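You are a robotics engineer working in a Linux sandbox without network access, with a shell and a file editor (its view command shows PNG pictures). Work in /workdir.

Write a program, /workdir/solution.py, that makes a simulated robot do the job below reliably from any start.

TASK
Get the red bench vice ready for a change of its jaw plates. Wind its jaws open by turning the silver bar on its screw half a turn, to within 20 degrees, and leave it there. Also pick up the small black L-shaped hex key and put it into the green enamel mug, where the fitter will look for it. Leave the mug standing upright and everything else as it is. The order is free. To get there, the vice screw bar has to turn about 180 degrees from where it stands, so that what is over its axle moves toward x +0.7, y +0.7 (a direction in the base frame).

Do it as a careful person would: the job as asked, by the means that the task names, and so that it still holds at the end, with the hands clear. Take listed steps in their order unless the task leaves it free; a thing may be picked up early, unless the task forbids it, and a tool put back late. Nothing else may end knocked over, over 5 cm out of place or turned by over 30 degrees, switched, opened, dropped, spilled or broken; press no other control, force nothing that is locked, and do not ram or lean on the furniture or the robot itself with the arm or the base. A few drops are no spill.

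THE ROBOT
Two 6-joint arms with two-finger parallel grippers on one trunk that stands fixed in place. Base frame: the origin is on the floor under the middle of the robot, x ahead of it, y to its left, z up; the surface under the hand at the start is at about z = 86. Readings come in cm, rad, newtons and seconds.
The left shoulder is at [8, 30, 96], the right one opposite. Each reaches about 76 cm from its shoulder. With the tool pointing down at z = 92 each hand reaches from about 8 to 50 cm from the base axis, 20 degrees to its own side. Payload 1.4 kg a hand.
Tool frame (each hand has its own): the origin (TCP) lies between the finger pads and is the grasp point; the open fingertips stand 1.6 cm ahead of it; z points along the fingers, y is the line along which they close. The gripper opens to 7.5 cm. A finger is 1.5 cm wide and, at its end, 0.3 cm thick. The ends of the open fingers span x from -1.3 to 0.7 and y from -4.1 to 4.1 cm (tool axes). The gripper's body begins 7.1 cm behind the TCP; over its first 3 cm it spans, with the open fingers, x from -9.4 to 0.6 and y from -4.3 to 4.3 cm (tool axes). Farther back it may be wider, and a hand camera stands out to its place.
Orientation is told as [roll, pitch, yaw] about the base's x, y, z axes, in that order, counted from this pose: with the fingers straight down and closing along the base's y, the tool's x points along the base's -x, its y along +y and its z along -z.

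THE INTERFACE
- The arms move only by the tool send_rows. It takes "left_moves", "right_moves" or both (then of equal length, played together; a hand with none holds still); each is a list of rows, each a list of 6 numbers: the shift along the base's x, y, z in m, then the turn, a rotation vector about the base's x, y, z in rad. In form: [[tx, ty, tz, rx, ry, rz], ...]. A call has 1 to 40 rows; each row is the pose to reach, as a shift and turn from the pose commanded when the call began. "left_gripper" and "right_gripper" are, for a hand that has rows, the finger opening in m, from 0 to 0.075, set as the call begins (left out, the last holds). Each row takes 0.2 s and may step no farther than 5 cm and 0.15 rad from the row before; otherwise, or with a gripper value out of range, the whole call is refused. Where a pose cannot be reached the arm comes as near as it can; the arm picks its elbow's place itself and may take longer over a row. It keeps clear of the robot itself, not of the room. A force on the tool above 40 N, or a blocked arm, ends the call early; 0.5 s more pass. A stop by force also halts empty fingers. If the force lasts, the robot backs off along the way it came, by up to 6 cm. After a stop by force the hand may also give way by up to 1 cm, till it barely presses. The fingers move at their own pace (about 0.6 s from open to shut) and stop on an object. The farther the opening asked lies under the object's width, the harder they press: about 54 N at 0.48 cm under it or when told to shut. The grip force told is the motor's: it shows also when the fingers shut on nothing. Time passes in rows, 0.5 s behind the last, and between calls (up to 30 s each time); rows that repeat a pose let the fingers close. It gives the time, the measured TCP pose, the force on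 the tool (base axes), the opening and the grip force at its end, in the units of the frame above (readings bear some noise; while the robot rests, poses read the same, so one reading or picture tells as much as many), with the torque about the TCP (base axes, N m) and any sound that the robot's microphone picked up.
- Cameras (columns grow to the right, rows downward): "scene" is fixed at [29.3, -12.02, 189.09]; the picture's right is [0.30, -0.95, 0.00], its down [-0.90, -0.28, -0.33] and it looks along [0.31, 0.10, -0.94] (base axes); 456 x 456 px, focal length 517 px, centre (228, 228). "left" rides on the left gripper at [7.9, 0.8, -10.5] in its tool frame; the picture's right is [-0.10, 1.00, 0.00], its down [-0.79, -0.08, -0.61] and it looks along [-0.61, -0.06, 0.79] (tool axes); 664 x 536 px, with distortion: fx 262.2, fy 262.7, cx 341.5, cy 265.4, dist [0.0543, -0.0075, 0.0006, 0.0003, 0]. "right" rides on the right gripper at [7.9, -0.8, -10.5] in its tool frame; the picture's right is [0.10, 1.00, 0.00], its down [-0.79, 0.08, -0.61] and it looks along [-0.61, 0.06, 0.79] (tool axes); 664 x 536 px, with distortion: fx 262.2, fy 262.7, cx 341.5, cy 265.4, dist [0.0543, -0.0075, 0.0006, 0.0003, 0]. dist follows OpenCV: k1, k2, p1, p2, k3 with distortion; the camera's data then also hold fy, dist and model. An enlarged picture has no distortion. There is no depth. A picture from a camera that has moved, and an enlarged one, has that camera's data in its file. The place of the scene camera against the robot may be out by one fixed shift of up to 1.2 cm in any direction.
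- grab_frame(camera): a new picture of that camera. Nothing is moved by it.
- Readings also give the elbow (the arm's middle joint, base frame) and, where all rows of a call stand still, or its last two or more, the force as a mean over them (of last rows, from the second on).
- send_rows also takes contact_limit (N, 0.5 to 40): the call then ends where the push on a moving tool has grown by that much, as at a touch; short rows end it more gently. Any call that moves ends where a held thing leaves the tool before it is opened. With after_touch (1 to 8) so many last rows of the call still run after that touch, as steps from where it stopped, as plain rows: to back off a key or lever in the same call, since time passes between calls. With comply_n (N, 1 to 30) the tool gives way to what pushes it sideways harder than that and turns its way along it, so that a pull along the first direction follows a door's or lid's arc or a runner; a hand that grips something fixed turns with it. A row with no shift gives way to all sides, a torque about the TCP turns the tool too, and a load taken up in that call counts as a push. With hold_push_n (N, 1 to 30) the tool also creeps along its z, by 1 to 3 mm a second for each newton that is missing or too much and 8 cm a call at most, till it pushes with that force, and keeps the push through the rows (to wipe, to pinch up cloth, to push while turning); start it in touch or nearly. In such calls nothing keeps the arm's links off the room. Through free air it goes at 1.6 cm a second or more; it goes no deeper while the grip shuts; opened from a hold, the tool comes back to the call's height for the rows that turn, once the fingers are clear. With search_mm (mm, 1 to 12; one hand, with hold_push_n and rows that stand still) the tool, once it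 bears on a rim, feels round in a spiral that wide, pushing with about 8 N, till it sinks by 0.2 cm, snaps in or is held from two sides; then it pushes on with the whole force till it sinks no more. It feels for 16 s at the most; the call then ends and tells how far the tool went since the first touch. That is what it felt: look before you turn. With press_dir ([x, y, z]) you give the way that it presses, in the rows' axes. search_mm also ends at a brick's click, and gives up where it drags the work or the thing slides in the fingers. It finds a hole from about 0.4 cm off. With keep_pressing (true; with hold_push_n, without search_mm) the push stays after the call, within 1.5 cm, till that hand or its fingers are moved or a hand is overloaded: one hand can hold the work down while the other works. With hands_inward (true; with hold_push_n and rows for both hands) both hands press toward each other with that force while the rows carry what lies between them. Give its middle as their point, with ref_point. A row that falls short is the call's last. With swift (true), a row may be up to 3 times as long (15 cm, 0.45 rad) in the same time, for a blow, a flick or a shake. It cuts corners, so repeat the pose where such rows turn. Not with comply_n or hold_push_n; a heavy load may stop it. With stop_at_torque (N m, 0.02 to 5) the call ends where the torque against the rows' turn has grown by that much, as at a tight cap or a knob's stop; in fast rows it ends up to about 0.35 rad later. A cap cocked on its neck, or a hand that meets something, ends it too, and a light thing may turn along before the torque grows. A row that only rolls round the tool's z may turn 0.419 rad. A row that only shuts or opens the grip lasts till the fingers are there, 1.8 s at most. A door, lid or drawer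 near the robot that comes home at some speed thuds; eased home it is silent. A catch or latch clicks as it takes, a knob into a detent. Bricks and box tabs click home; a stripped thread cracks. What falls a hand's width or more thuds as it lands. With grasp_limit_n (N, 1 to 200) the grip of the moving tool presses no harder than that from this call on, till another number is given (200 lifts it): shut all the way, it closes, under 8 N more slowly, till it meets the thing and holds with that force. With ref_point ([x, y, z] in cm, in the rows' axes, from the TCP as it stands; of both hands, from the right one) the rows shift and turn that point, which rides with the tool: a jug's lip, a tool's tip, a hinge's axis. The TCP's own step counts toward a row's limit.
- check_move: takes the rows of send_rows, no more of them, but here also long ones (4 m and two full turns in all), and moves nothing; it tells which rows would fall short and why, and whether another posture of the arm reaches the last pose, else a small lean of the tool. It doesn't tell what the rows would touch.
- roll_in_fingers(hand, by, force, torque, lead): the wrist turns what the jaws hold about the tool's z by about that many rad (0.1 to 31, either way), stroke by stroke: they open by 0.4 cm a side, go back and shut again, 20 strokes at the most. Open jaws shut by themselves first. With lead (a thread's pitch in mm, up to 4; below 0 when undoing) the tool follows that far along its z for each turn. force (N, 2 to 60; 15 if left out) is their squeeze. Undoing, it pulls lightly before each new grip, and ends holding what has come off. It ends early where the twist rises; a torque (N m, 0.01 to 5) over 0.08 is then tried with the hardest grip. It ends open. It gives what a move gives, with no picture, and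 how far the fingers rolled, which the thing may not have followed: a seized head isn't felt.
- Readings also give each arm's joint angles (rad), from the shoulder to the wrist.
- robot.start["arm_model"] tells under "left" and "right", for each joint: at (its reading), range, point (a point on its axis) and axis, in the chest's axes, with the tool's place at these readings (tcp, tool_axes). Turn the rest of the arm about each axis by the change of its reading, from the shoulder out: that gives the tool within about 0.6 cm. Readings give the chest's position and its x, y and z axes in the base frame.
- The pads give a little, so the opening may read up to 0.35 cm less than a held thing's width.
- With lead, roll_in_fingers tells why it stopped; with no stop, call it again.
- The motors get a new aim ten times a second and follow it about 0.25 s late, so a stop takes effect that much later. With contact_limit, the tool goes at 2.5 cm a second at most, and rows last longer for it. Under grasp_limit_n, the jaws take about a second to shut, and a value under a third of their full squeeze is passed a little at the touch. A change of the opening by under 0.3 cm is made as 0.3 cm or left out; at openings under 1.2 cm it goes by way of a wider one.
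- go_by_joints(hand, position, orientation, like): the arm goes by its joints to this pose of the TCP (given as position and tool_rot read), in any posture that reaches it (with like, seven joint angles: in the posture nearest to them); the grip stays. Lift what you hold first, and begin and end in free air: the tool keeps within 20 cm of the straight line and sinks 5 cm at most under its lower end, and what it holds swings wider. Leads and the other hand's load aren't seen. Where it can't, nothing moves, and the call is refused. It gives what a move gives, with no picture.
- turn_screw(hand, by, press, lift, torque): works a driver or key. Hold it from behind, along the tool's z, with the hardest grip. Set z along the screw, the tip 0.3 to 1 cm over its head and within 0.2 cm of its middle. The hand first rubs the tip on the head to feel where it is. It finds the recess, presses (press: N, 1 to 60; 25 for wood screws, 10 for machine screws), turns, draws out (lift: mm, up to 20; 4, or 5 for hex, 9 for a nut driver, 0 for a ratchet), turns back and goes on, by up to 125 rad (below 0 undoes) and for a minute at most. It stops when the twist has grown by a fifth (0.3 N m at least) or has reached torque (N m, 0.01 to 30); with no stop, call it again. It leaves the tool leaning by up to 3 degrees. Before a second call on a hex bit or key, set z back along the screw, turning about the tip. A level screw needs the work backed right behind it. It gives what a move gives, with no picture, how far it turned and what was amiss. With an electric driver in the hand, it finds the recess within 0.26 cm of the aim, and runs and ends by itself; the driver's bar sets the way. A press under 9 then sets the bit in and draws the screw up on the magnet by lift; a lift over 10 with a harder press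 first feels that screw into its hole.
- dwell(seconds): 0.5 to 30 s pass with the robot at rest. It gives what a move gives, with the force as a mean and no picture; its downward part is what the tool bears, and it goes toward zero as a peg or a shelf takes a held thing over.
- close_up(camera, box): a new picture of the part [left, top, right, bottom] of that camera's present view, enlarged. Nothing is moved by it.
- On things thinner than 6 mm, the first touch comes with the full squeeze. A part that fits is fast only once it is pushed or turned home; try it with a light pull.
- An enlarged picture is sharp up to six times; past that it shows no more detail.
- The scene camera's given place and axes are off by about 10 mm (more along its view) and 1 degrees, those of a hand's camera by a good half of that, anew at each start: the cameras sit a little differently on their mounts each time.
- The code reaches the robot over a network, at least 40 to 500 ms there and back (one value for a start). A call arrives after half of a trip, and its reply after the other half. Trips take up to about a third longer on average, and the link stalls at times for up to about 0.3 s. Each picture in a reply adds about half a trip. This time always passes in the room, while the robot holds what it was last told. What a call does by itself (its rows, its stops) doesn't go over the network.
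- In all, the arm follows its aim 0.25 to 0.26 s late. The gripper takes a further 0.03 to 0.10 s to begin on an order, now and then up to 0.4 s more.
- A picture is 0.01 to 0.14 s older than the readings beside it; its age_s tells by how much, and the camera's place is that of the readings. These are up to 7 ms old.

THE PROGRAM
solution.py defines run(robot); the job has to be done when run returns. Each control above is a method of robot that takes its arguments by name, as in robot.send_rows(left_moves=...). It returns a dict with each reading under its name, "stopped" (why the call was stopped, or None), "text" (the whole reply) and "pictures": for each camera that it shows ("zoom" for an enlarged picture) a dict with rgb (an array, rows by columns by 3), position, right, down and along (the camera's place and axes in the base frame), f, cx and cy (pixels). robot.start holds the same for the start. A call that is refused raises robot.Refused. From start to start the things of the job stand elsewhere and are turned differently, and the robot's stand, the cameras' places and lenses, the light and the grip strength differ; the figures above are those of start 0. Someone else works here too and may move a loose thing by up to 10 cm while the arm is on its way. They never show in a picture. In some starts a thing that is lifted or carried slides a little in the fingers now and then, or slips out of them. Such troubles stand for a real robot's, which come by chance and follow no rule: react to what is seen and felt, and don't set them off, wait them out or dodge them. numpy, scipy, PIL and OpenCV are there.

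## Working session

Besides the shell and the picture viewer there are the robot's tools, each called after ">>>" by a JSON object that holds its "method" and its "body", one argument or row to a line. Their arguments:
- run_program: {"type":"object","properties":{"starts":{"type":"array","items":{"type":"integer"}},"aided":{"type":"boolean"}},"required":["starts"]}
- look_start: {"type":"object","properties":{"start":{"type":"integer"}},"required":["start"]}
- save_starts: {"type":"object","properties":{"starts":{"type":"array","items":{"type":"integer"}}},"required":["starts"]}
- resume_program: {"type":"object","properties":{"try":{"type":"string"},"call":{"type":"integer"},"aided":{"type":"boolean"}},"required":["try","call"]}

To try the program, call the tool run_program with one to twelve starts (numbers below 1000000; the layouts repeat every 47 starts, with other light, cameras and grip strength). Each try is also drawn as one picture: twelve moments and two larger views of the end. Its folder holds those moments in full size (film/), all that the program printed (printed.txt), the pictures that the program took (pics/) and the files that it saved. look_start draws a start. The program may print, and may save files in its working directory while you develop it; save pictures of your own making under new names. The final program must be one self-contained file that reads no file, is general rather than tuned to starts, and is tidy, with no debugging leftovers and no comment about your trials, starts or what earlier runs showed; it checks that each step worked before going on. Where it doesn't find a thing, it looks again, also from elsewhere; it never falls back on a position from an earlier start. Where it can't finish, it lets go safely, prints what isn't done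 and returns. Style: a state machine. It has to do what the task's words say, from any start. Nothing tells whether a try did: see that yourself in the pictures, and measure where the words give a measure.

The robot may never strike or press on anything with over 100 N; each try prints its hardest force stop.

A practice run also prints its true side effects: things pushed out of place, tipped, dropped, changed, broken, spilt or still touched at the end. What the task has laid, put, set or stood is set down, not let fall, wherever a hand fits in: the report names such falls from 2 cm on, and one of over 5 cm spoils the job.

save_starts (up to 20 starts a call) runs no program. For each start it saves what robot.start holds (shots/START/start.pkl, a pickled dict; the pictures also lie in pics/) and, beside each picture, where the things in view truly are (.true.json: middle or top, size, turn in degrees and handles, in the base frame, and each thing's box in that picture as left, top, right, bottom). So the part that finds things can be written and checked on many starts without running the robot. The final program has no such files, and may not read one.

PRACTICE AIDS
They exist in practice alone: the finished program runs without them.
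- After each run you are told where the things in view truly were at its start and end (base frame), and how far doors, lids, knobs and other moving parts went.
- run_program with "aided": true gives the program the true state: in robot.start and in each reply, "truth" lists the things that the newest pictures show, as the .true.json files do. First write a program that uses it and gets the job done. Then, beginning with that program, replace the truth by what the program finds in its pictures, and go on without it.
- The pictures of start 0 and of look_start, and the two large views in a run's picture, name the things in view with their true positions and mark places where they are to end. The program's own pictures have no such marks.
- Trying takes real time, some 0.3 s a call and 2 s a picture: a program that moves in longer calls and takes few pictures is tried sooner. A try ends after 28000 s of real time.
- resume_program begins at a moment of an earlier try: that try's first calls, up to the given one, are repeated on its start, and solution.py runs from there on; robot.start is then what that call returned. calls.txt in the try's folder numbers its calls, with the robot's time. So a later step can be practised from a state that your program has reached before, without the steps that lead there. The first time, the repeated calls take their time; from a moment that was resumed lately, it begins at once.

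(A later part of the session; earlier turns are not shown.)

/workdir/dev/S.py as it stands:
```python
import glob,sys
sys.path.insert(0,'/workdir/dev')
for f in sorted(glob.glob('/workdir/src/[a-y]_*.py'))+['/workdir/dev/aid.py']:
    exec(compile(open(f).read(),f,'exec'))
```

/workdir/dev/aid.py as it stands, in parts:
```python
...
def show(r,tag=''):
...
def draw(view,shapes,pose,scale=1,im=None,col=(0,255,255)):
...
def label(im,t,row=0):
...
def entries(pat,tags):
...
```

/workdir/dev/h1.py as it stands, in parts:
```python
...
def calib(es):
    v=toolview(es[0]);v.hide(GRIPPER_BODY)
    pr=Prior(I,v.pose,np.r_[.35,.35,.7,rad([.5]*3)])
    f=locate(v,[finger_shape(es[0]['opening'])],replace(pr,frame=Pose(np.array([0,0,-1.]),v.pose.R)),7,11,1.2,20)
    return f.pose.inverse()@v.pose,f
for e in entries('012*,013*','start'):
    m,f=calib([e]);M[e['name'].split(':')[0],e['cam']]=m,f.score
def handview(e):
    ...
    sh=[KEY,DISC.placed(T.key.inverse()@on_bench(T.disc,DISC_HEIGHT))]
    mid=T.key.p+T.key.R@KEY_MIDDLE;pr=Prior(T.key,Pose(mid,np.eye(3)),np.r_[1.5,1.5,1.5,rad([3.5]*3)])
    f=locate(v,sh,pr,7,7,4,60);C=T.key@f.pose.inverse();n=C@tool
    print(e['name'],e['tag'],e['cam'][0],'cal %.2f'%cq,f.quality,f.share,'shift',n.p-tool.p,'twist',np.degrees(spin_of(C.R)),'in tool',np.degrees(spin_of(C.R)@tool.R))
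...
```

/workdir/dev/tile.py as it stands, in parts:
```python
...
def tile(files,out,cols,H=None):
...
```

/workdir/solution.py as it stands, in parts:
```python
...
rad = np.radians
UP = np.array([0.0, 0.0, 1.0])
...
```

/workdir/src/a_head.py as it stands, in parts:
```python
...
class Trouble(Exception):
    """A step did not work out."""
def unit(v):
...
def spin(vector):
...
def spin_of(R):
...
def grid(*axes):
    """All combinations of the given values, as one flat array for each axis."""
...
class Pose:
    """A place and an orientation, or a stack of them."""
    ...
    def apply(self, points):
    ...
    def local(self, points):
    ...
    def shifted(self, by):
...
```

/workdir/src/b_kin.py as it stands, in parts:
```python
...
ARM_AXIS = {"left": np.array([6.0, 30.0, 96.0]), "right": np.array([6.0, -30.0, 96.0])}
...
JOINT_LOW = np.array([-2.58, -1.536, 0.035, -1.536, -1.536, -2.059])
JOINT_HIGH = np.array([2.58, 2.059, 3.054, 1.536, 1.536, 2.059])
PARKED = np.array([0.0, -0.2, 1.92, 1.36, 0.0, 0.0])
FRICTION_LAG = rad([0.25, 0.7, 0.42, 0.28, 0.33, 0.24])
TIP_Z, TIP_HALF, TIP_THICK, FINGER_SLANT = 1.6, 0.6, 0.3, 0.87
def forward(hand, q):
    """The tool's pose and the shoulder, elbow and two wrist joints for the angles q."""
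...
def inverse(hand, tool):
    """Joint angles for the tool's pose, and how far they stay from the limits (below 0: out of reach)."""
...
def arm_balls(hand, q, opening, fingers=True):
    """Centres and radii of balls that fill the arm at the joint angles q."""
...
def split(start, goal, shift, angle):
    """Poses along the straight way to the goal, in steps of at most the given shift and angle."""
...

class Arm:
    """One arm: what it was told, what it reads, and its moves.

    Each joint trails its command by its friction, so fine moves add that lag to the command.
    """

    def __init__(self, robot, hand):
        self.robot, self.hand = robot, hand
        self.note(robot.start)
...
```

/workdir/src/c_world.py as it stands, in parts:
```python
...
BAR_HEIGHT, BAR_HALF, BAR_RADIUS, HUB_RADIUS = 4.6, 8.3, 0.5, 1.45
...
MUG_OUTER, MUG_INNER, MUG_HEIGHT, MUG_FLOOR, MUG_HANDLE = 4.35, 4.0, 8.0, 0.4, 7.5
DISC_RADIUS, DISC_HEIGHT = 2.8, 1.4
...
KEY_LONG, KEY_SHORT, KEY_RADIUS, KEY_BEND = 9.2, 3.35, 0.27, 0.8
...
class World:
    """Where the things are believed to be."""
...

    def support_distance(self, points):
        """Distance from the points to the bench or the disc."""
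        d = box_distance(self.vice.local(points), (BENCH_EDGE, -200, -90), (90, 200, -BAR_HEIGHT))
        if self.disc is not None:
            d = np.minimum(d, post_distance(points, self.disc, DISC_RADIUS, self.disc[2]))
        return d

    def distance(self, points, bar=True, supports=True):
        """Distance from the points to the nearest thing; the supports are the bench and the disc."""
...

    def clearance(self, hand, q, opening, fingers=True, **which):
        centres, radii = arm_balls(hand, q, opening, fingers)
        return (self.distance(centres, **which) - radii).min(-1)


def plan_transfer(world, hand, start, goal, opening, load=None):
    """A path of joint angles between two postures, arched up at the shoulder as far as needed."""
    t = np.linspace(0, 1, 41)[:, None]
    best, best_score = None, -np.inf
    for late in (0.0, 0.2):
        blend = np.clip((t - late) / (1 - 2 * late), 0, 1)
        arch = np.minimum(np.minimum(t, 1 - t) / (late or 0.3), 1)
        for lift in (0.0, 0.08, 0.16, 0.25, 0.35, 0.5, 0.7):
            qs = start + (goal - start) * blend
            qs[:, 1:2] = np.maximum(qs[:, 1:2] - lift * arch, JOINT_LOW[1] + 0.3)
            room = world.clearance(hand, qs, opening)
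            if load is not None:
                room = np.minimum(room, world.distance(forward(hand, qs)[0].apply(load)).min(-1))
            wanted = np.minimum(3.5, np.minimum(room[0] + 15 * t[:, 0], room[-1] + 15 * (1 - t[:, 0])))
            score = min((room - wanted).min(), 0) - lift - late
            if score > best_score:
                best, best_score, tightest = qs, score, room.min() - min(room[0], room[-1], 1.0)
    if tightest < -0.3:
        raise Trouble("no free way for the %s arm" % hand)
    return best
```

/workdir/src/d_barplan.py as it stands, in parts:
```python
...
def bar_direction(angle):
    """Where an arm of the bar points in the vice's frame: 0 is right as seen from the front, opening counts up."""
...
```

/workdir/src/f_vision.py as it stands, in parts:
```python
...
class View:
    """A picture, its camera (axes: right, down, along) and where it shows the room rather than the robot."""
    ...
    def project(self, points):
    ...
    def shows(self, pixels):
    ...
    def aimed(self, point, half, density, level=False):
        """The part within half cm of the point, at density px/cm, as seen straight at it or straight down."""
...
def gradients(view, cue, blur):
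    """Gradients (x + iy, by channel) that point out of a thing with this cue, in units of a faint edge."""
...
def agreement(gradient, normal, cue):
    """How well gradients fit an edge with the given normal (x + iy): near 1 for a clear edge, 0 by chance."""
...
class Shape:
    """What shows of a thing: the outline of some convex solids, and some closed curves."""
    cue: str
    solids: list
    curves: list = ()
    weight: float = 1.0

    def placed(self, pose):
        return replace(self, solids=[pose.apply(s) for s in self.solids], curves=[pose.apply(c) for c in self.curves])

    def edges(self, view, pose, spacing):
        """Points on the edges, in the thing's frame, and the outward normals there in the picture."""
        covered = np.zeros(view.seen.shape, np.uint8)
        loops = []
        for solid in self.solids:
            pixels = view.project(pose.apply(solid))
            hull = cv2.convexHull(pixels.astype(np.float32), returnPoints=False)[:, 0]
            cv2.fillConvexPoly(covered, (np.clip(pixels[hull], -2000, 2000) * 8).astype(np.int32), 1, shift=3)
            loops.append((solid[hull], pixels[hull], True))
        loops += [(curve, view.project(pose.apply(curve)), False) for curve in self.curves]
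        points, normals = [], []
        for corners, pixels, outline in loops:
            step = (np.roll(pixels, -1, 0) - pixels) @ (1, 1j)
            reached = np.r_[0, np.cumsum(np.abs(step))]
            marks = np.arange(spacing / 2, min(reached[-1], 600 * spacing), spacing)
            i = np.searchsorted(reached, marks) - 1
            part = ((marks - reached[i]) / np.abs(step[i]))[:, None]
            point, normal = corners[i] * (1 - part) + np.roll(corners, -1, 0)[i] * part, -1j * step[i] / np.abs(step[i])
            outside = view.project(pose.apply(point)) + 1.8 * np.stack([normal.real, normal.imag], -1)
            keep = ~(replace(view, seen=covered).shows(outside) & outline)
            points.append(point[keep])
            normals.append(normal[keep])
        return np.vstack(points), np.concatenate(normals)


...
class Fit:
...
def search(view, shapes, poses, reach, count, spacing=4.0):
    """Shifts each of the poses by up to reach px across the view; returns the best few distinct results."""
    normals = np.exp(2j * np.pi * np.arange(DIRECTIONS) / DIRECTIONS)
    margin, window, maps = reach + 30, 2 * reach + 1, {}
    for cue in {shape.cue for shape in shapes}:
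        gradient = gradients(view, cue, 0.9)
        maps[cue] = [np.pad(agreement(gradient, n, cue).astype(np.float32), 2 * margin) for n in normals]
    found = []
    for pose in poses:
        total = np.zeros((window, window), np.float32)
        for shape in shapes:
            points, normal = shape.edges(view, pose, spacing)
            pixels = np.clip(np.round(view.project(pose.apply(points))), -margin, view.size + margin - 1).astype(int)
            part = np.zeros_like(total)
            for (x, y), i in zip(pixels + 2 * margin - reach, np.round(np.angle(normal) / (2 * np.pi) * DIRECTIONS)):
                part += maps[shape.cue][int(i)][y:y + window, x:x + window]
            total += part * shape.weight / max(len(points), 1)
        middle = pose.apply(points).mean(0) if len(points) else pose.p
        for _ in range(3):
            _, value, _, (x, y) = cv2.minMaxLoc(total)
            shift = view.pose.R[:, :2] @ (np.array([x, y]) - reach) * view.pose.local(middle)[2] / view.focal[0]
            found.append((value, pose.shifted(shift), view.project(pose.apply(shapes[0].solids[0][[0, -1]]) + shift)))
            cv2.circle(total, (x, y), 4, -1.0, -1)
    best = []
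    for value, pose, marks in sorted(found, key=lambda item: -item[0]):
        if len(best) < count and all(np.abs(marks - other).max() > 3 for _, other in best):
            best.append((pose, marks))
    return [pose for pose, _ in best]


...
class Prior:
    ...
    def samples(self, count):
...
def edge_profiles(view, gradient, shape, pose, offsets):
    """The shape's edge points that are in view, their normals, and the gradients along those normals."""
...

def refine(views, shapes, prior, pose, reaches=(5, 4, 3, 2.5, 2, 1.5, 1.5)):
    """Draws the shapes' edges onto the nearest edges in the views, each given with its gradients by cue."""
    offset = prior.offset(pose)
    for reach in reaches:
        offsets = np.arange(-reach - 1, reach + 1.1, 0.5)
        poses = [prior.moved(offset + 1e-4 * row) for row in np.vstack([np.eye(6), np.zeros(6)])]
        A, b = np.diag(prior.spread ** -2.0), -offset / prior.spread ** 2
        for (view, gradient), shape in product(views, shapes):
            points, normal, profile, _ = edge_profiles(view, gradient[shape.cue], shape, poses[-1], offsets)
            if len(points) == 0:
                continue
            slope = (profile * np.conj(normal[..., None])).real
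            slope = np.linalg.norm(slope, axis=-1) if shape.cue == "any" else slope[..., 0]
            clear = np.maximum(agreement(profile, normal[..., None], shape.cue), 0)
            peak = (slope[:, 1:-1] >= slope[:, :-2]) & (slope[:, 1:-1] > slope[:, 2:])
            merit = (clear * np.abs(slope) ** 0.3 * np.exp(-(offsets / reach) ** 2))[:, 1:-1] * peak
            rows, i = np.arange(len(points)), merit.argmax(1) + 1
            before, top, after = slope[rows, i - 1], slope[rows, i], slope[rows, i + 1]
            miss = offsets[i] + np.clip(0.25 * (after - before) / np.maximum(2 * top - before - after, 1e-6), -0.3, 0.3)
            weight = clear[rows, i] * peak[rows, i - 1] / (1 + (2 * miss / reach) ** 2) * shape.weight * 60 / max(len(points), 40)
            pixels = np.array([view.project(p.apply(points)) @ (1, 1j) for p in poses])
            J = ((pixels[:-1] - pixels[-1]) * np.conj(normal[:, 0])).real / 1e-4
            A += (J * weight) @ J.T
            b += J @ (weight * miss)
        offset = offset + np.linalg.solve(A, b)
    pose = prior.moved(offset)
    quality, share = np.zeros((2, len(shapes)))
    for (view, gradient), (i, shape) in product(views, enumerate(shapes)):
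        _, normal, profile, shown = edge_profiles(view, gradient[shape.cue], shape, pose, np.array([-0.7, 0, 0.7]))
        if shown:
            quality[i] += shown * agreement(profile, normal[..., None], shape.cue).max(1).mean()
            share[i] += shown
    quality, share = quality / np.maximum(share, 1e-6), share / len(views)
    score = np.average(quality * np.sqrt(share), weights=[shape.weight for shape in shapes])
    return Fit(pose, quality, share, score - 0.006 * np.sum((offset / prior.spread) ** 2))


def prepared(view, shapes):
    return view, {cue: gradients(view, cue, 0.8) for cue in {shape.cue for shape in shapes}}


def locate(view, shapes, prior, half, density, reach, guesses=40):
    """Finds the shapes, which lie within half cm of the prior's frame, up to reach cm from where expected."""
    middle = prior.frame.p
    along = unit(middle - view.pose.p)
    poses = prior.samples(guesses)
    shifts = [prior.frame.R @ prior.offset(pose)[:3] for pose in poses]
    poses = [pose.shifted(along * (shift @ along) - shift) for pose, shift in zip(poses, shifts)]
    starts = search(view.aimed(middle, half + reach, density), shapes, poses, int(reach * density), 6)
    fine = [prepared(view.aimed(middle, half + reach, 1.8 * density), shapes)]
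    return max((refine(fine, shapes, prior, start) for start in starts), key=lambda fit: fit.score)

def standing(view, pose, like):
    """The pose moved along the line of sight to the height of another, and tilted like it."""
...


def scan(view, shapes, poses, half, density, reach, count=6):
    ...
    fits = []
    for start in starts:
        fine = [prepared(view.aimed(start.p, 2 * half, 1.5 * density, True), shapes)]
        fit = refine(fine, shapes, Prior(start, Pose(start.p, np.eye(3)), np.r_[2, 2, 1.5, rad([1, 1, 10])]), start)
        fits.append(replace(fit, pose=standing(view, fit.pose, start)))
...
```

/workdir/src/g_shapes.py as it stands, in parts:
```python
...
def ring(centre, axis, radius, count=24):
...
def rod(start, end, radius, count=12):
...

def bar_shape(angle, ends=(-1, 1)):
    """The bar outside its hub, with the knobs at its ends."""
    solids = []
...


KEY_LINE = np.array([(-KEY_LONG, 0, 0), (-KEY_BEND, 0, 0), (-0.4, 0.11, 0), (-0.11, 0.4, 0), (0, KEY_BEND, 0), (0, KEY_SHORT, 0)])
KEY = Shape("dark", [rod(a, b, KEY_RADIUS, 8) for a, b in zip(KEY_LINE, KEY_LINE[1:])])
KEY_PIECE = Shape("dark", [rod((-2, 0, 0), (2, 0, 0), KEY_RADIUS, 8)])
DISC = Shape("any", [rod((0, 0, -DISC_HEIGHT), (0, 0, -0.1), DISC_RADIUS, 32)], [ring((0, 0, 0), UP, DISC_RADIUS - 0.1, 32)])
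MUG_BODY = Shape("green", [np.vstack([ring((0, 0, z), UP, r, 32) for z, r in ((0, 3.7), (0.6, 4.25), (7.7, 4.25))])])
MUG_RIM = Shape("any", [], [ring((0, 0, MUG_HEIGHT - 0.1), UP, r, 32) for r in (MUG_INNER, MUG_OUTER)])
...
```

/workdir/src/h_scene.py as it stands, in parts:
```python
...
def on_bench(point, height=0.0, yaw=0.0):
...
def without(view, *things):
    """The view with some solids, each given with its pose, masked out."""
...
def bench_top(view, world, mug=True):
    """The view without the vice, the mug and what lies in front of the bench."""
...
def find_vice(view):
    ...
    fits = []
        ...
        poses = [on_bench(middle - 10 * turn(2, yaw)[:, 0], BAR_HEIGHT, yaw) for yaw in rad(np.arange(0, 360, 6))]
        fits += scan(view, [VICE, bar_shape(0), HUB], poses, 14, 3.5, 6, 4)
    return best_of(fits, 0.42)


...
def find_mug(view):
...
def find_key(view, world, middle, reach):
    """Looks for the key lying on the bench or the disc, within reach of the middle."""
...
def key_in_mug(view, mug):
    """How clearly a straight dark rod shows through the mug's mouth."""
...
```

```bash
cd /workdir && python3 - <<'E'
s=open('src/b_kin.py').read()
a=s.index('class Arm:')
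s=s[:a]+'''def nearest_joints(hand, tool):
    """Joint angles that bring the fingertips to their place, with the tool turned as the wrist allows."""
    tip = tool.p + TIP_Z * tool.R[:, 2]
    for _ in range(4):
        q = np.clip(inverse(hand, tool)[0], JOINT_LOW + 0.02, JOINT_HIGH - 0.02)
        R = forward(hand, q)[0].R
        tool = Pose(tip - TIP_Z * R[:, 2], R)
    return q


class Arm:
    """One arm: what it was told, what it reads, where its tool truly is, and its moves.

    Each joint trails its command by its friction, so fine moves add that lag to the command.
    """

    def __init__(self, robot, hand):
        self.robot, self.hand = robot, hand
        self.note(robot.start)
        self.told = self.read
        self.side = np.zeros(6)                         # the way in which each joint last moved
        self.shift, self.twist = np.zeros(3), np.eye(3)  # from the tool as it is read to the true one
        self.pressing = False                           # whether the command lies beyond something touched

    def note(self, reply):
        R = Rotation.from_euler("xyz", reply[self.hand + "_tool_rot"]).as_matrix() @ np.diag([-1.0, 1.0, -1.0])
        self.read = Pose(np.array(reply[self.hand + "_position"], float), R)
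        self.opening = reply[self.hand + "_grip_width"]

    @property
    def q(self):
        return inverse(self.hand, self.read)[0]

    @property
    def pose(self):
        return Pose(self.read.p + self.shift, self.twist @ self.read.R)

    def correct(self, pose):
        """Takes note that the tool truly has this pose."""
        self.shift, self.twist = pose.p - self.read.p, pose.R @ self.read.R.T

    def joints_for(self, goal):
        return nearest_joints(self.hand, Pose(goal.p - self.shift, self.twist.T @ goal.R))

    def off(self, goal):
        """How far the fingertips are from where they are in the goal."""
        return np.linalg.norm(goal.p - self.pose.p + TIP_Z * (goal.R - self.pose.R)[:, 2])

    def send(self, poses, opening=None):
        """Commands the poses one after the other."""
        steps, last, grip = [], self.told, {}
        for pose in poses:
            steps += split(last, pose, 4.5, 0.14)
            last = pose
        if opening is not None:
            grip[self.hand + "_gripper"] = opening / 100
        while steps:
            rows = [[*((s.p - self.told.p) / 100).tolist(), *spin_of(s.R @ self.told.R.T).tolist()] for s in steps[:40]]
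            rows = list(takewhile(lambda row: max(map(abs, row)) < 1.45, rows))
            reply = self.robot.send_rows(**{self.hand + "_moves": rows}, **grip)
            self.note(reply)
            if reply["stopped"]:
                self.pressing, self.told = False, self.read
                raise Trouble("the %s arm was stopped: %s" % (self.hand, reply["stopped"]))
            self.told, steps = steps[len(rows) - 1], steps[len(rows):]

    def anchor(self):
        """In free air, counts the next move from the readings, so that no error is carried along."""
        if not self.pressing:
            self.told = forward(self.hand, self.q + FRICTION_LAG * self.side)[0]

    def follow(self, goals, pressing=False):
        """Moves through nearby poses, with each joint's friction allowed for."""
        self.anchor()
        q = inverse(self.hand, self.told)[0] - FRICTION_LAG * self.side
        poses = []
        for goal in goals:
            ahead = self.joints_for(goal)
            self.side = np.clip(self.side + (ahead - q) / rad(0.06), -1, 1)
            poses.append(forward(self.hand, ahead + FRICTION_LAG * self.side)[0])
            q = ahead
        self.send(poses + poses[-1:])
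        self.pressing = pressing

    def slide(self, goal, step=1.5, pressing=False):
        """Moves the tool straight to the goal."""
        self.follow(split(self.pose, goal, step, 0.08), pressing)

    def reach(self, goal, within=0.15, step=1.5):
        """Moves the tool straight to the goal, and corrects what is left."""
        self.slide(goal, step)
        for _ in range(3):
            if within < self.off(goal) < 2.5:
                self.slide(goal)
        if self.off(goal) > within + 1.0:
            raise Trouble("the %s hand did not get to its place" % self.hand)

    def sweep(self, qs, opening=None):
        """Follows a dense path of joint angles."""
        path = forward(self.hand, qs)[0]
        length = np.maximum(np.linalg.norm(np.diff(path.p, axis=0), axis=1) / 3.0,
                            np.linalg.norm(spin_of(path.R[1:] @ np.swapaxes(path.R[:-1], 1, 2)), axis=1) / 0.11)
        along = np.r_[0, np.cumsum(length + 1e-6)]
        marks = np.linspace(0, along[-1], int(along[-1]) + 2)[1:]
        rows = forward(self.hand, np.stack([np.interp(marks, along, column) for column in qs.T], -1))[0]
        self.anchor()
        self.send([rows[i] for i in range(len(marks))], opening)
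        self.side, self.pressing = np.clip((qs[-1] - self.q) / FRICTION_LAG, -1, 1), False
        if np.linalg.norm(self.told.p - self.read.p) > 4:
            raise Trouble("the %s arm was held up on its way" % self.hand)

    def grip(self, opening):
        self.send([self.told] * 4, opening)


'''
s=s.replace("FRICTION_LAG =","LOOKING_AHEAD = np.array([0.0, -0.2, 1.55, 0.0, 0.0, 0.0])\nFRICTION_LAG =",1)
open('src/b_kin.py','w').write(s)

s=open('src/c_world.py').read()
s=s.replace('''    def support_distance(self, points):''','''    def shift(self, by):
        self.vice, self.key = (pose and pose.shifted(by) for pose in (self.vice, self.key))
        self.mug, self.disc = (None if point is None else point + by for point in (self.mug, self.disc))
        self.clutter = [(pose.shifted(by), half) for pose, half in self.clutter]

    def support_distance(self, points):''')
s=s.replace('''    def clearance(self, hand, q, opening, fingers=True, **which):
        centres, radii = arm_balls(hand, q, opening, fingers)
        return (self.distance(centres, **which) - radii).min(-1)
''','''    def clearance(self, hand, q, opening, fingers=True, load=None, **which):
        """The room about the arm, and about the points of a load, given in the tool's frame."""
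        centres, radii = arm_balls(hand, q, opening, fingers)
        room = (self.distance(centres, **which) - radii).min(-1)
        if load is not None:
            room = np.minimum(room, self.distance(forward(hand, q)[0].apply(load), **which).min(-1) - KEY_RADIUS)
        return room
''')
s=s.replace('''            room = world.clearance(hand, qs, opening)
            if load is not None:
                room = np.minimum(room, world.distance(forward(hand, qs)[0].apply(load)).min(-1))
            wanted = np.minimum(3.5,''','''            room = world.clearance(hand, qs, opening, load=load)
            wanted = np.minimum(margin,''')
s=s.replace("def plan_transfer(world, hand, start, goal, opening, load=None):","def plan_transfer(world, hand, start, goal, opening, load=None, margin=3.5):")
s+='''def plan_view(world, screen, camera, hand, goal, points, opening, margin, load=None):
    """The tool's pose nearest to the goal in which its camera sees the points from above, past what screens them.

    The camera is a view in the tool's frame.
    """
    out = unit((goal.p - ARM_AXIS[hand]) * (1, 1, 0))
    across = np.cross(UP, out)
    back, up, aside, angle, kind = grid([-4, 0, 2, 4, 7, 10, 14, 19], [0, 2, 4, 7, 10, 14, 19], [-8, -4, 0, 4, 8],
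                                        rad(np.arange(-45, 46, 15)), [0, 1])
    shift = np.outer(-back, out) + np.outer(up, UP) + np.outer(aside, across)
    tool = Pose(goal.p + shift, spin(np.where(kind[:, None], across, goal.R[:, 1]) * angle[:, None]) @ goal.R)
    q, slack = inverse(hand, tool)
    eye = (tool @ camera.pose).p
    hidden = 1 - camera.shows(camera.project(tool.inverse().apply(points))).mean(-1)
    rise = np.arcsin(unit(eye - points.mean(0))[:, 2])
    cost = np.linalg.norm(shift, axis=1) + 14 * np.abs(angle) + 60 * hidden + 50 * np.maximum(rad(28) - rise, 0)
    ok = np.flatnonzero(slack > 0.05)
    ok = ok[np.argsort(cost[ok])[:1200]]
    room = world.clearance(hand, q[ok], opening, load=load)
    cost = cost[ok] + 12 * np.maximum(margin - room, 0)
    if screen is not None:
        rays = points + (eye[ok, None] - points) * np.array([0.1, 0.2, 0.35, 0.5, 0.7])[:, None, None, None]
        cost += 60 * (screen.distance(rays, bar=False, supports=False).min(0) < 0).mean(-1)
    if len(ok) == 0 or room[cost.argmin()] < margin / 2:
        raise Trouble("the %s hand has no place to look from" % hand)
    return tool[ok[cost.argmin()]]


'''
open('src/c_world.py','w').write(s)

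s=open('src/f_vision.py').read()
s=s.replace('''    curves: list = ()
    weight: float = 1.0

    def placed(self, pose):
        return replace(self, solids=[pose.apply(s) for s in self.solids], curves=[pose.apply(c) for c in self.curves])
''','''    curves: list = ()
    covers: list = ()       # solids that only hide a part of the outline
    cores: list = ()        # the axes of thin dark rods, as pairs of points
    weight: float = 1.0

    def placed(self, pose):
        return replace(self, **{name: [pose.apply(points) for points in getattr(self, name)]
                                for name in ("solids", "curves", "covers", "cores")})
''')
s=s.replace('''        for solid in self.solids:
            pixels = view.project(pose.apply(solid))''','''        for solid in [*self.solids, *self.covers]:
            pixels = view.project(pose.apply(solid))''')
s=s.replace('''        loops += [(curve, view.project(pose.apply(curve)), False) for curve in self.curves]''','''        loops[len(self.solids):] = [(curve, view.project(pose.apply(curve)), False) for curve in self.curves]''')
s=s.replace('''def refine(views, shapes, prior, pose, reaches=(5, 4, 3, 2.5, 2, 1.5, 1.5)):
    """Draws the shapes' edges onto the nearest edges in the views, each given with its gradients by cue."""
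    offset = prior.offset(pose)
    for reach in reaches:''','''def darkness(view, core):
    """How much darker a thin rod is than both its sides, from 0 to 1; None where it does not show."""
    points = np.linspace(*core, 16)
    across = unit(np.cross(core[1] - core[0], points - view.pose.p))
    pixels = view.project(points + across * np.array([-0.55, -0.12, 0.12, 0.55])[:, None, None])
    shown = view.shows(pixels).all(0)
    if shown.sum() < 5:
        return None
    light = np.log(ndimage.map_coordinates(view.rgb.mean(-1), np.moveaxis(pixels[:, shown, ::-1], -1, 0), order=1) + 12)
    return np.clip((light[[0, 3]].min(0) - light[1:3].min(0)) / 0.2, -0.3, 1).mean()


def refine(view, shapes, prior, pose):
    """Draws the shapes' edges onto the nearest edges in the view."""
    gradient = {cue: gradients(view, cue, 0.8) for cue in {shape.cue for shape in shapes}}
    offset = prior.offset(pose)
    for reach in (5, 4, 3, 2.5, 2, 1.5, 1.5):''')
s=s.replace("for (view, gradient), shape in product(views, shapes):","for shape in shapes:")
s=s.replace("shape.weight * 60 / max(len(points), 40)","shape.weight * 25 / max(len(points), 40)")
a=s.index("    quality, share = np.zeros((2, len(shapes)))");b=s.index("def standing(")
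s=s[:a]+'''    quality, share = np.zeros((2, len(shapes)))
    for i, shape in enumerate(shapes):
        _, normal, profile, share[i] = edge_profiles(view, gradient[shape.cue], shape, pose, np.array([-0.7, 0, 0.7]))
        if share[i]:
            quality[i] = agreement(profile, normal[..., None], shape.cue).max(1).mean()
        dark = [value for value in (darkness(view, pose.apply(core)) for core in shape.cores) if value is not None]
        if dark:
            quality[i] = (quality[i] + np.mean(dark)) / 2
    score = np.average(quality * np.sqrt(share), weights=[shape.weight for shape in shapes])
    return Fit(pose, quality, share, score - 0.006 * np.sum((offset / prior.spread) ** 2))


def locate(view, shapes, prior, middle, half, density, reach, guesses=50):
    """Finds the shapes, which lie within half cm of the middle, up to reach cm from where they are expected."""
    along, poses = unit(middle - view.pose.p), []
    for pose in prior.samples(guesses):
        shift = pose.p + pose.R @ prior.pose.local(middle) - middle
        poses.append(pose.shifted(along * (shift @ along) - shift))
    starts = search(view.aimed(middle, half + reach, density), shapes, poses, int(reach * density), 6)
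    fine = view.aimed(middle, half + reach, 1.8 * density)
    return max((refine(fine, shapes, prior, start) for start in starts), key=lambda fit: fit.score)


'''+s[b:]
s=s.replace('''        fine = [prepared(view.aimed(start.p, 2 * half, 1.5 * density, True), shapes)]
''','''        fine = view.aimed(start.p, 2 * half, 1.5 * density, True)
''')
open('src/f_vision.py','w').write(s)

s=open('src/g_shapes.py').read()
s=s.replace('for a, b in zip(KEY_LINE, KEY_LINE[1:])])','for a, b in zip(KEY_LINE, KEY_LINE[1:])],\n            cores=[KEY_LINE[:2], KEY_LINE[-2:]])')
s=s.replace('KEY_RADIUS, 8)])\nDISC','KEY_RADIUS, 8)], cores=[np.array([(-2.0, 0, 0), (2.0, 0, 0)])])\nDISC')
s=s.replace("((0, 3.7), (0.6, 4.25), (7.7, 4.25))])])","((0, 3.7), (0.6, 4.25), (7.7, 4.25))])],\n                 covers=[ring((0, 0, MUG_HEIGHT), UP, MUG_OUTER + 0.4)], weight=0.6)")
a=s.index("def bar_shape(");b=s.index("KEY_LINE =")
s=s[:a].rstrip()+'''
BAR = Shape("any", [solid for end in bar_direction([0, np.pi]) for solid in (
    rod(end * HUB_RADIUS, end * 7.3, BAR_RADIUS),
    np.vstack([rod(end * 7.2, end * 7.8, 0.66), ring(end * BAR_HALF, end, 0.2, 6)]))], weight=0.7)

'''+s[b:]
open('src/g_shapes.py','w').write(s)
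s=open('src/h_scene.py').read()
s=s.replace("bar_shape(0)","BAR")
open('src/h_scene.py','w').write(s)
s=open('dev/h1.py').read()
s=s.replace("replace(pr,frame=Pose(np.array([0,0,-1.]),v.pose.R)),7","pr,np.array([0,0,-1.]),7").replace("m,f.score","m,f.quality[0]").replace("Pose(mid,np.eye(3)),np.r_[1.5,1.5,1.5,","Pose(tool.p,np.eye(3)),np.r_[.8,.8,.8,").replace("pr,7,7,4,60","pr,mid,7,7,2.5,60")
open('dev/h1.py','w').write(s)
E
python3 dev/s2.py | paste - - | cut -c1-170; python3 dev/h1.py | cut -c1-125
```

```text
012/47:4 disc 0.88 key 0.70 next 0.54 [-5.26  6.41 -0.03]	012/48:4 disc 0.81 key 0.90 next 0.61 [ 0.15 -0.06 -0.03]
012/49:4 disc 0.84 key 0.71 next 0.75 [-0.82  1.28  0.02]	012/50:4 disc 0.83 key 0.80 next 0.49 [-0.05  0.05 -0.03]
012/52:4 disc 0.79 key 0.86 next 0.64 [ 0.13  0.03 -0.03]	012/55:4 disc 0.78 key 0.90 next 0.53 [-0.11  0.01 -0.03]
012/56:4 disc 0.81 key 0.83 next 0.61 [-0.04 -0.01 -0.03]	012/59:4 disc 0.75 key 0.85 next 0.56 [-0.02 -0.1  -0.03]
012/60:4 disc 0.79 key 0.64 next 0.44 [-6.07  7.34 -0.03]	012/63:4 disc 0.83 key 0.75 next 0.46 [-0.05 -0.03 -0.03]
012/69:4 disc 0.82 key 0.83 next 0.59 [ 0.03  0.04 -0.03]	012/76:4 disc 0.78 key 0.90 next 0.52 [ 0.04 -0.16 -0.03]
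012/47:5 mug [0.77 0.95] 0.80	012/48:5 mug [0.68 0.91] 0.76
012/49:5 mug [0.57 0.94] 0.80	012/49:14 end [0.51 0.95] 0.76
012/50:5 mug [0.86 0.89] 0.76	012/50:14 end [0.87 0.9 ] 0.84
012/52:5 mug [0.8 0.9] 0.76	012/55:5 mug [0.44 0.96] 0.74
012/56:5 mug [0.15 0.95] 0.74	012/56:14 end [0.2  0.95] 0.88
012/59:5 mug [0.7  0.92] 0.78	012/63:5 mug [0.81 0.92] 0.73
012/69:5 mug [0.79 0.89] 0.76	012/69:14 end [0.82 0.85] 0.87
012/76:5 mug [0.   0.97] 0.63	012/76:14 end [0.   0.96] 0.92
012/47:7 look r cal 0.59 [0.68 0.86] [1. 1.] shift [-0.13  0.25  0.24] twist [-0.88 -1.66  3.81] in tool [ 1.75  1.03 -3.73]
012/47:9 at r cal 0.59 [0.71 0.85] [1. 1.] shift [-0.51  0.44  0.47] twist [ 1.96 -5.11 -0.42] in tool [5.   1.73 1.46]
012/48:7 look l cal 0.68 [0.87 0.6 ] [1. 1.] shift [ 0.06  0.14 -0.85] twist [4.94 0.21 1.01] in tool [-4.3   0.74  2.54]
012/48:9 at l cal 0.68 [0.43 0.57] [0.76 0.84] shift [-0.43  0.33 -0.59] twist [4.99 1.29 0.8 ] in tool [-4.09  1.81  2.69]
012/49:7 look r cal 0.63 [0.67 0.77] [1. 1.] shift [-0.25  0.66 -0.07] twist [-1.33 -0.17 -1.96] in tool [1.75 0.3  1.58]
012/49:9 at r cal 0.63 [0.79 0.65] [1.   0.93] shift [ 0.09  0.31 -0.01] twist [-1.62  2.9   1.61] in tool [-0.67  3.5  -0.92
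012/50:7 look r cal 0.72 [0.53 0.66] [1. 1.] shift [ 0.18 -0.43 -0.26] twist [-0.29  0.66  1.  ] in tool [-0.33  0.63 -1.01]
012/50:9 at r cal 0.72 [0.71 0.55] [0.9  0.66] shift [-0.78  0.12  0.08] twist [-3.04  3.1  -1.27] in tool [ 3.45  2.75 -1.03
012/52:7 look r cal 0.82 [0.94 0.49] [1.   0.33] shift [ 0.01 -1.23 -0.96] twist [-0.35  2.37  2.19] in tool [-2.51  2.06 -0.
012/52:9 at r cal 0.82 [0.31 0.62] [0.98 0.38] shift [-0.12  0.65 -1.83] twist [ 1.5  -1.52 -0.44] in tool [ 0.28 -2.12  0.41
012/55:7 look r cal 0.71 [0.41 0.74] [1. 1.] shift [ 0.13 -0.78  1.54] twist [ 2.33 -5.15 -0.6 ] in tool [-3.44 -1.42  4.29]
012/55:9 at r cal 0.71 [0.52 0.6 ] [0.85 0.68] shift [-0.29  0.39 -0.91] twist [-4.44 -5.11 -0.24] in tool [-0.67 -6.66  1.  
012/56:7 look l cal 0.65 [0.97 0.75] [0.97 1.  ] shift [ 0.33  0.23 -0.12] twist [0.04 3.22 0.74] in tool [ 3.21  0.36 -0.7 ]
012/56:9 at l cal 0.65 [0.98 0.7 ] [1.   0.95] shift [-0.07  0.04 -0.16] twist [ 0.17  3.7  -0.41] in tool [ 3.7  -0.46  0.1 
012/59:7 look l cal 0.74 [0.31 0.28] [1. 1.] shift [-0.1   0.05 -0.16] twist [ 2.31  1.76 -1.52] in tool [-1.87  1.72  2.07]
012/59:9 at l cal 0.74 [0.32 0.28] [1. 1.] shift [-0.22  0.19 -0.14] twist [ 2.29  1.67 -1.5 ] in tool [-1.86  1.63  2.04]
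012/63:7 look l cal 0.73 [0.53 0.69] [1. 1.] shift [ 0.48  0.66 -1.05] twist [7.98 1.4  1.29] in tool [-5.76  2.23  5.39]
012/63:9 at l cal 0.73 [0.55 0.57] [1.   0.85] shift [-0.65 -0.9  -1.17] twist [ 2.96 -1.77 -2.86] in tool [ 0.41 -1.42  4.24
012/69:7 look r cal 0.54 [0.68 0.87] [1. 1.] shift [-0.17  0.11  0.78] twist [ 1.76 -4.48 -2.09] in tool [3.91 1.46 3.18]
012/69:9 at r cal 0.54 [0.72 0.89] [1. 1.] shift [-0.48  0.35  0.84] twist [ 3.14 -5.47 -2.05] in tool [5.49 1.   3.59]
012/76:7 look l cal 0.54 [0.67 0.71] [1. 1.] shift [-0.15  0.05  0.09] twist [3.31 0.94 0.14] in tool [1.95 2.84 0.15]
012/76:9 at l cal 0.54 [0.85 0.58] [0.82 0.49] shift [ 0.1   0.68 -0.28] twist [ 0.34  1.75 -0.49] in tool [ 1.61 -0.11 -0.9 
```

```bash
cd /workdir && cat > dev/s2.py <<'E'
from S import *
from tile import tile
ims=[]
for e in entries('012*','key'):
    v=View.of(e['pic']);T=e['world']
    w=World(vice=T.vice);d=scan(v,[DISC],[on_bench(T.disc,DISC_HEIGHT)],4,8,4,2)[0];w.disc=d.pose.p;w.vice=T.vice.shifted(w.disc-T.disc)
    b=bench_top(v,w);f=find_key(b,w,w.disc,4);g=find_key(without(b,([s+.3*np.sign(s-s.mean(0)) for s in KEY.solids],f.pose)),w,w.disc,4)
    err=np.linalg.norm((f.pose.p-w.disc)-(T.key.p-T.disc))
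    print(e['name'],'key %.2f next %.2f err %.2f'%(f.score,g.score if g else 0,err))
    if err>.3 or (g and g.score>.55):ims.append(label(draw(b,[KEY],f.pose,im=g and draw(b,[KEY],g.pose,col=(0,0,255))),e['name']))
_scan=scan
def scan(*a):
    global last;r=_scan(*a);last=a,r;return r
for e in entries('012*','mug,end'):
    v=View.of(e['pic']);f=find_mug(v);s=key_in_mug(v,f.pose.p);print(e['name'],e['tag'],'%.2f'%s)
    if e['name'][4:6] in('47','50','49'):ims.append(draw(last[0][0],[KEY_PIECE],last[1][0].pose))
tile(ims[:12],'dev/t.png',4,380)
E
python3 dev/s2.py | paste - - - 
```

```text
012/47:4 key 0.70 next 0.47 err 8.30	012/48:4 key 0.90 next 0.53 err 0.16	012/49:4 key 0.71 next 0.44 err 1.53
012/50:4 key 0.80 next 0.49 err 0.07	012/52:4 key 0.86 next 0.52 err 0.14	012/55:4 key 0.90 next 0.46 err 0.12
012/56:4 key 0.83 next 0.51 err 0.05	012/59:4 key 0.85 next 0.52 err 0.11	012/60:4 key 0.64 next 0.47 err 9.52
012/63:4 key 0.75 next 0.54 err 0.06	012/69:4 key 0.83 next 0.43 err 0.05	012/76:4 key 0.90 next 0.60 err 0.17
012/47:5 mug 0.80		Traceback (most recent call last):
  File "/workdir/dev/s2.py", line 16, in <module>
    if e['name'][4:6] in('47','50','49'):ims.append(draw(last[0][0],[KEY_PIECE],last[1][0].pose))
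                                                         ^^^^
NameError: name 'last' is not defined. Did you mean: 'list'?
```

View /workdir/dev/t.png

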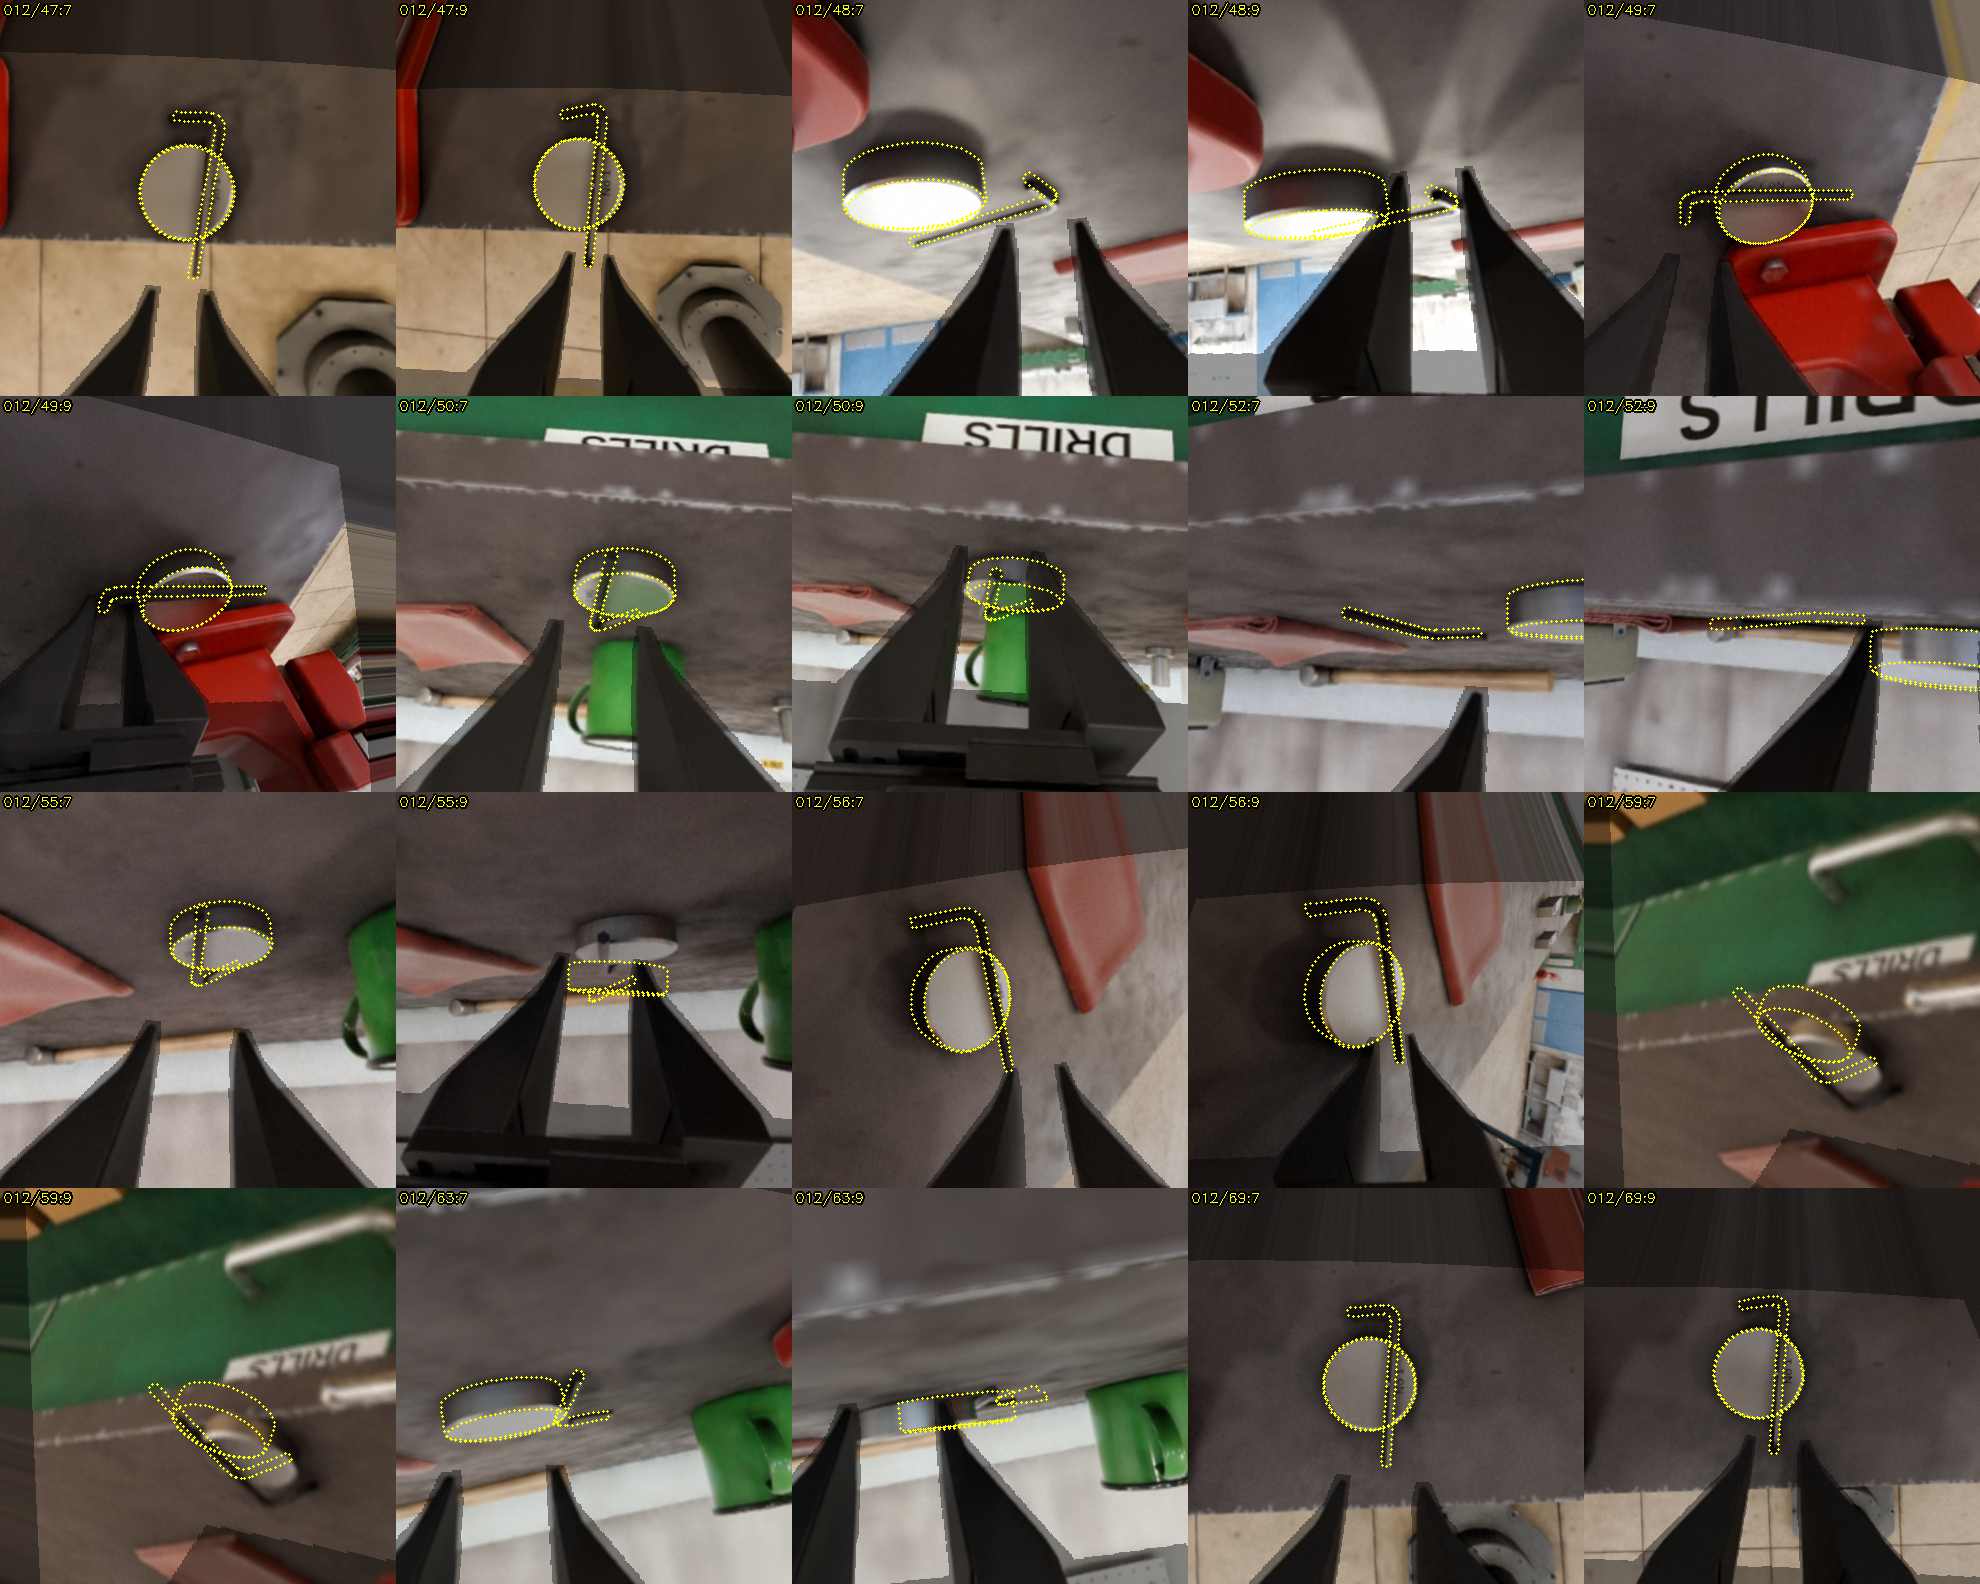

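```bash
cd /workdir && sed -i 's/^_scan=scan/import S as SS;_scan=scan/; s/^for e in entries(.012\*.,.mug,end.):/SS.scan=scan\n&/' dev/s2.py && python3 dev/s2.py | tail -16 | paste - - - -
```

```text
012/47:5 mug 0.80	012/48:5 mug 0.76	012/49:5 mug 0.80	012/49:14 end 0.76
012/50:5 mug 0.76	012/50:14 end 0.84	012/52:5 mug 0.76	012/55:5 mug 0.74
012/56:5 mug 0.74	012/56:14 end 0.88	012/59:5 mug 0.78	012/63:5 mug 0.73
012/69:5 mug 0.76	012/69:14 end 0.87	012/76:5 mug 0.63	012/76:14 end 0.92
```

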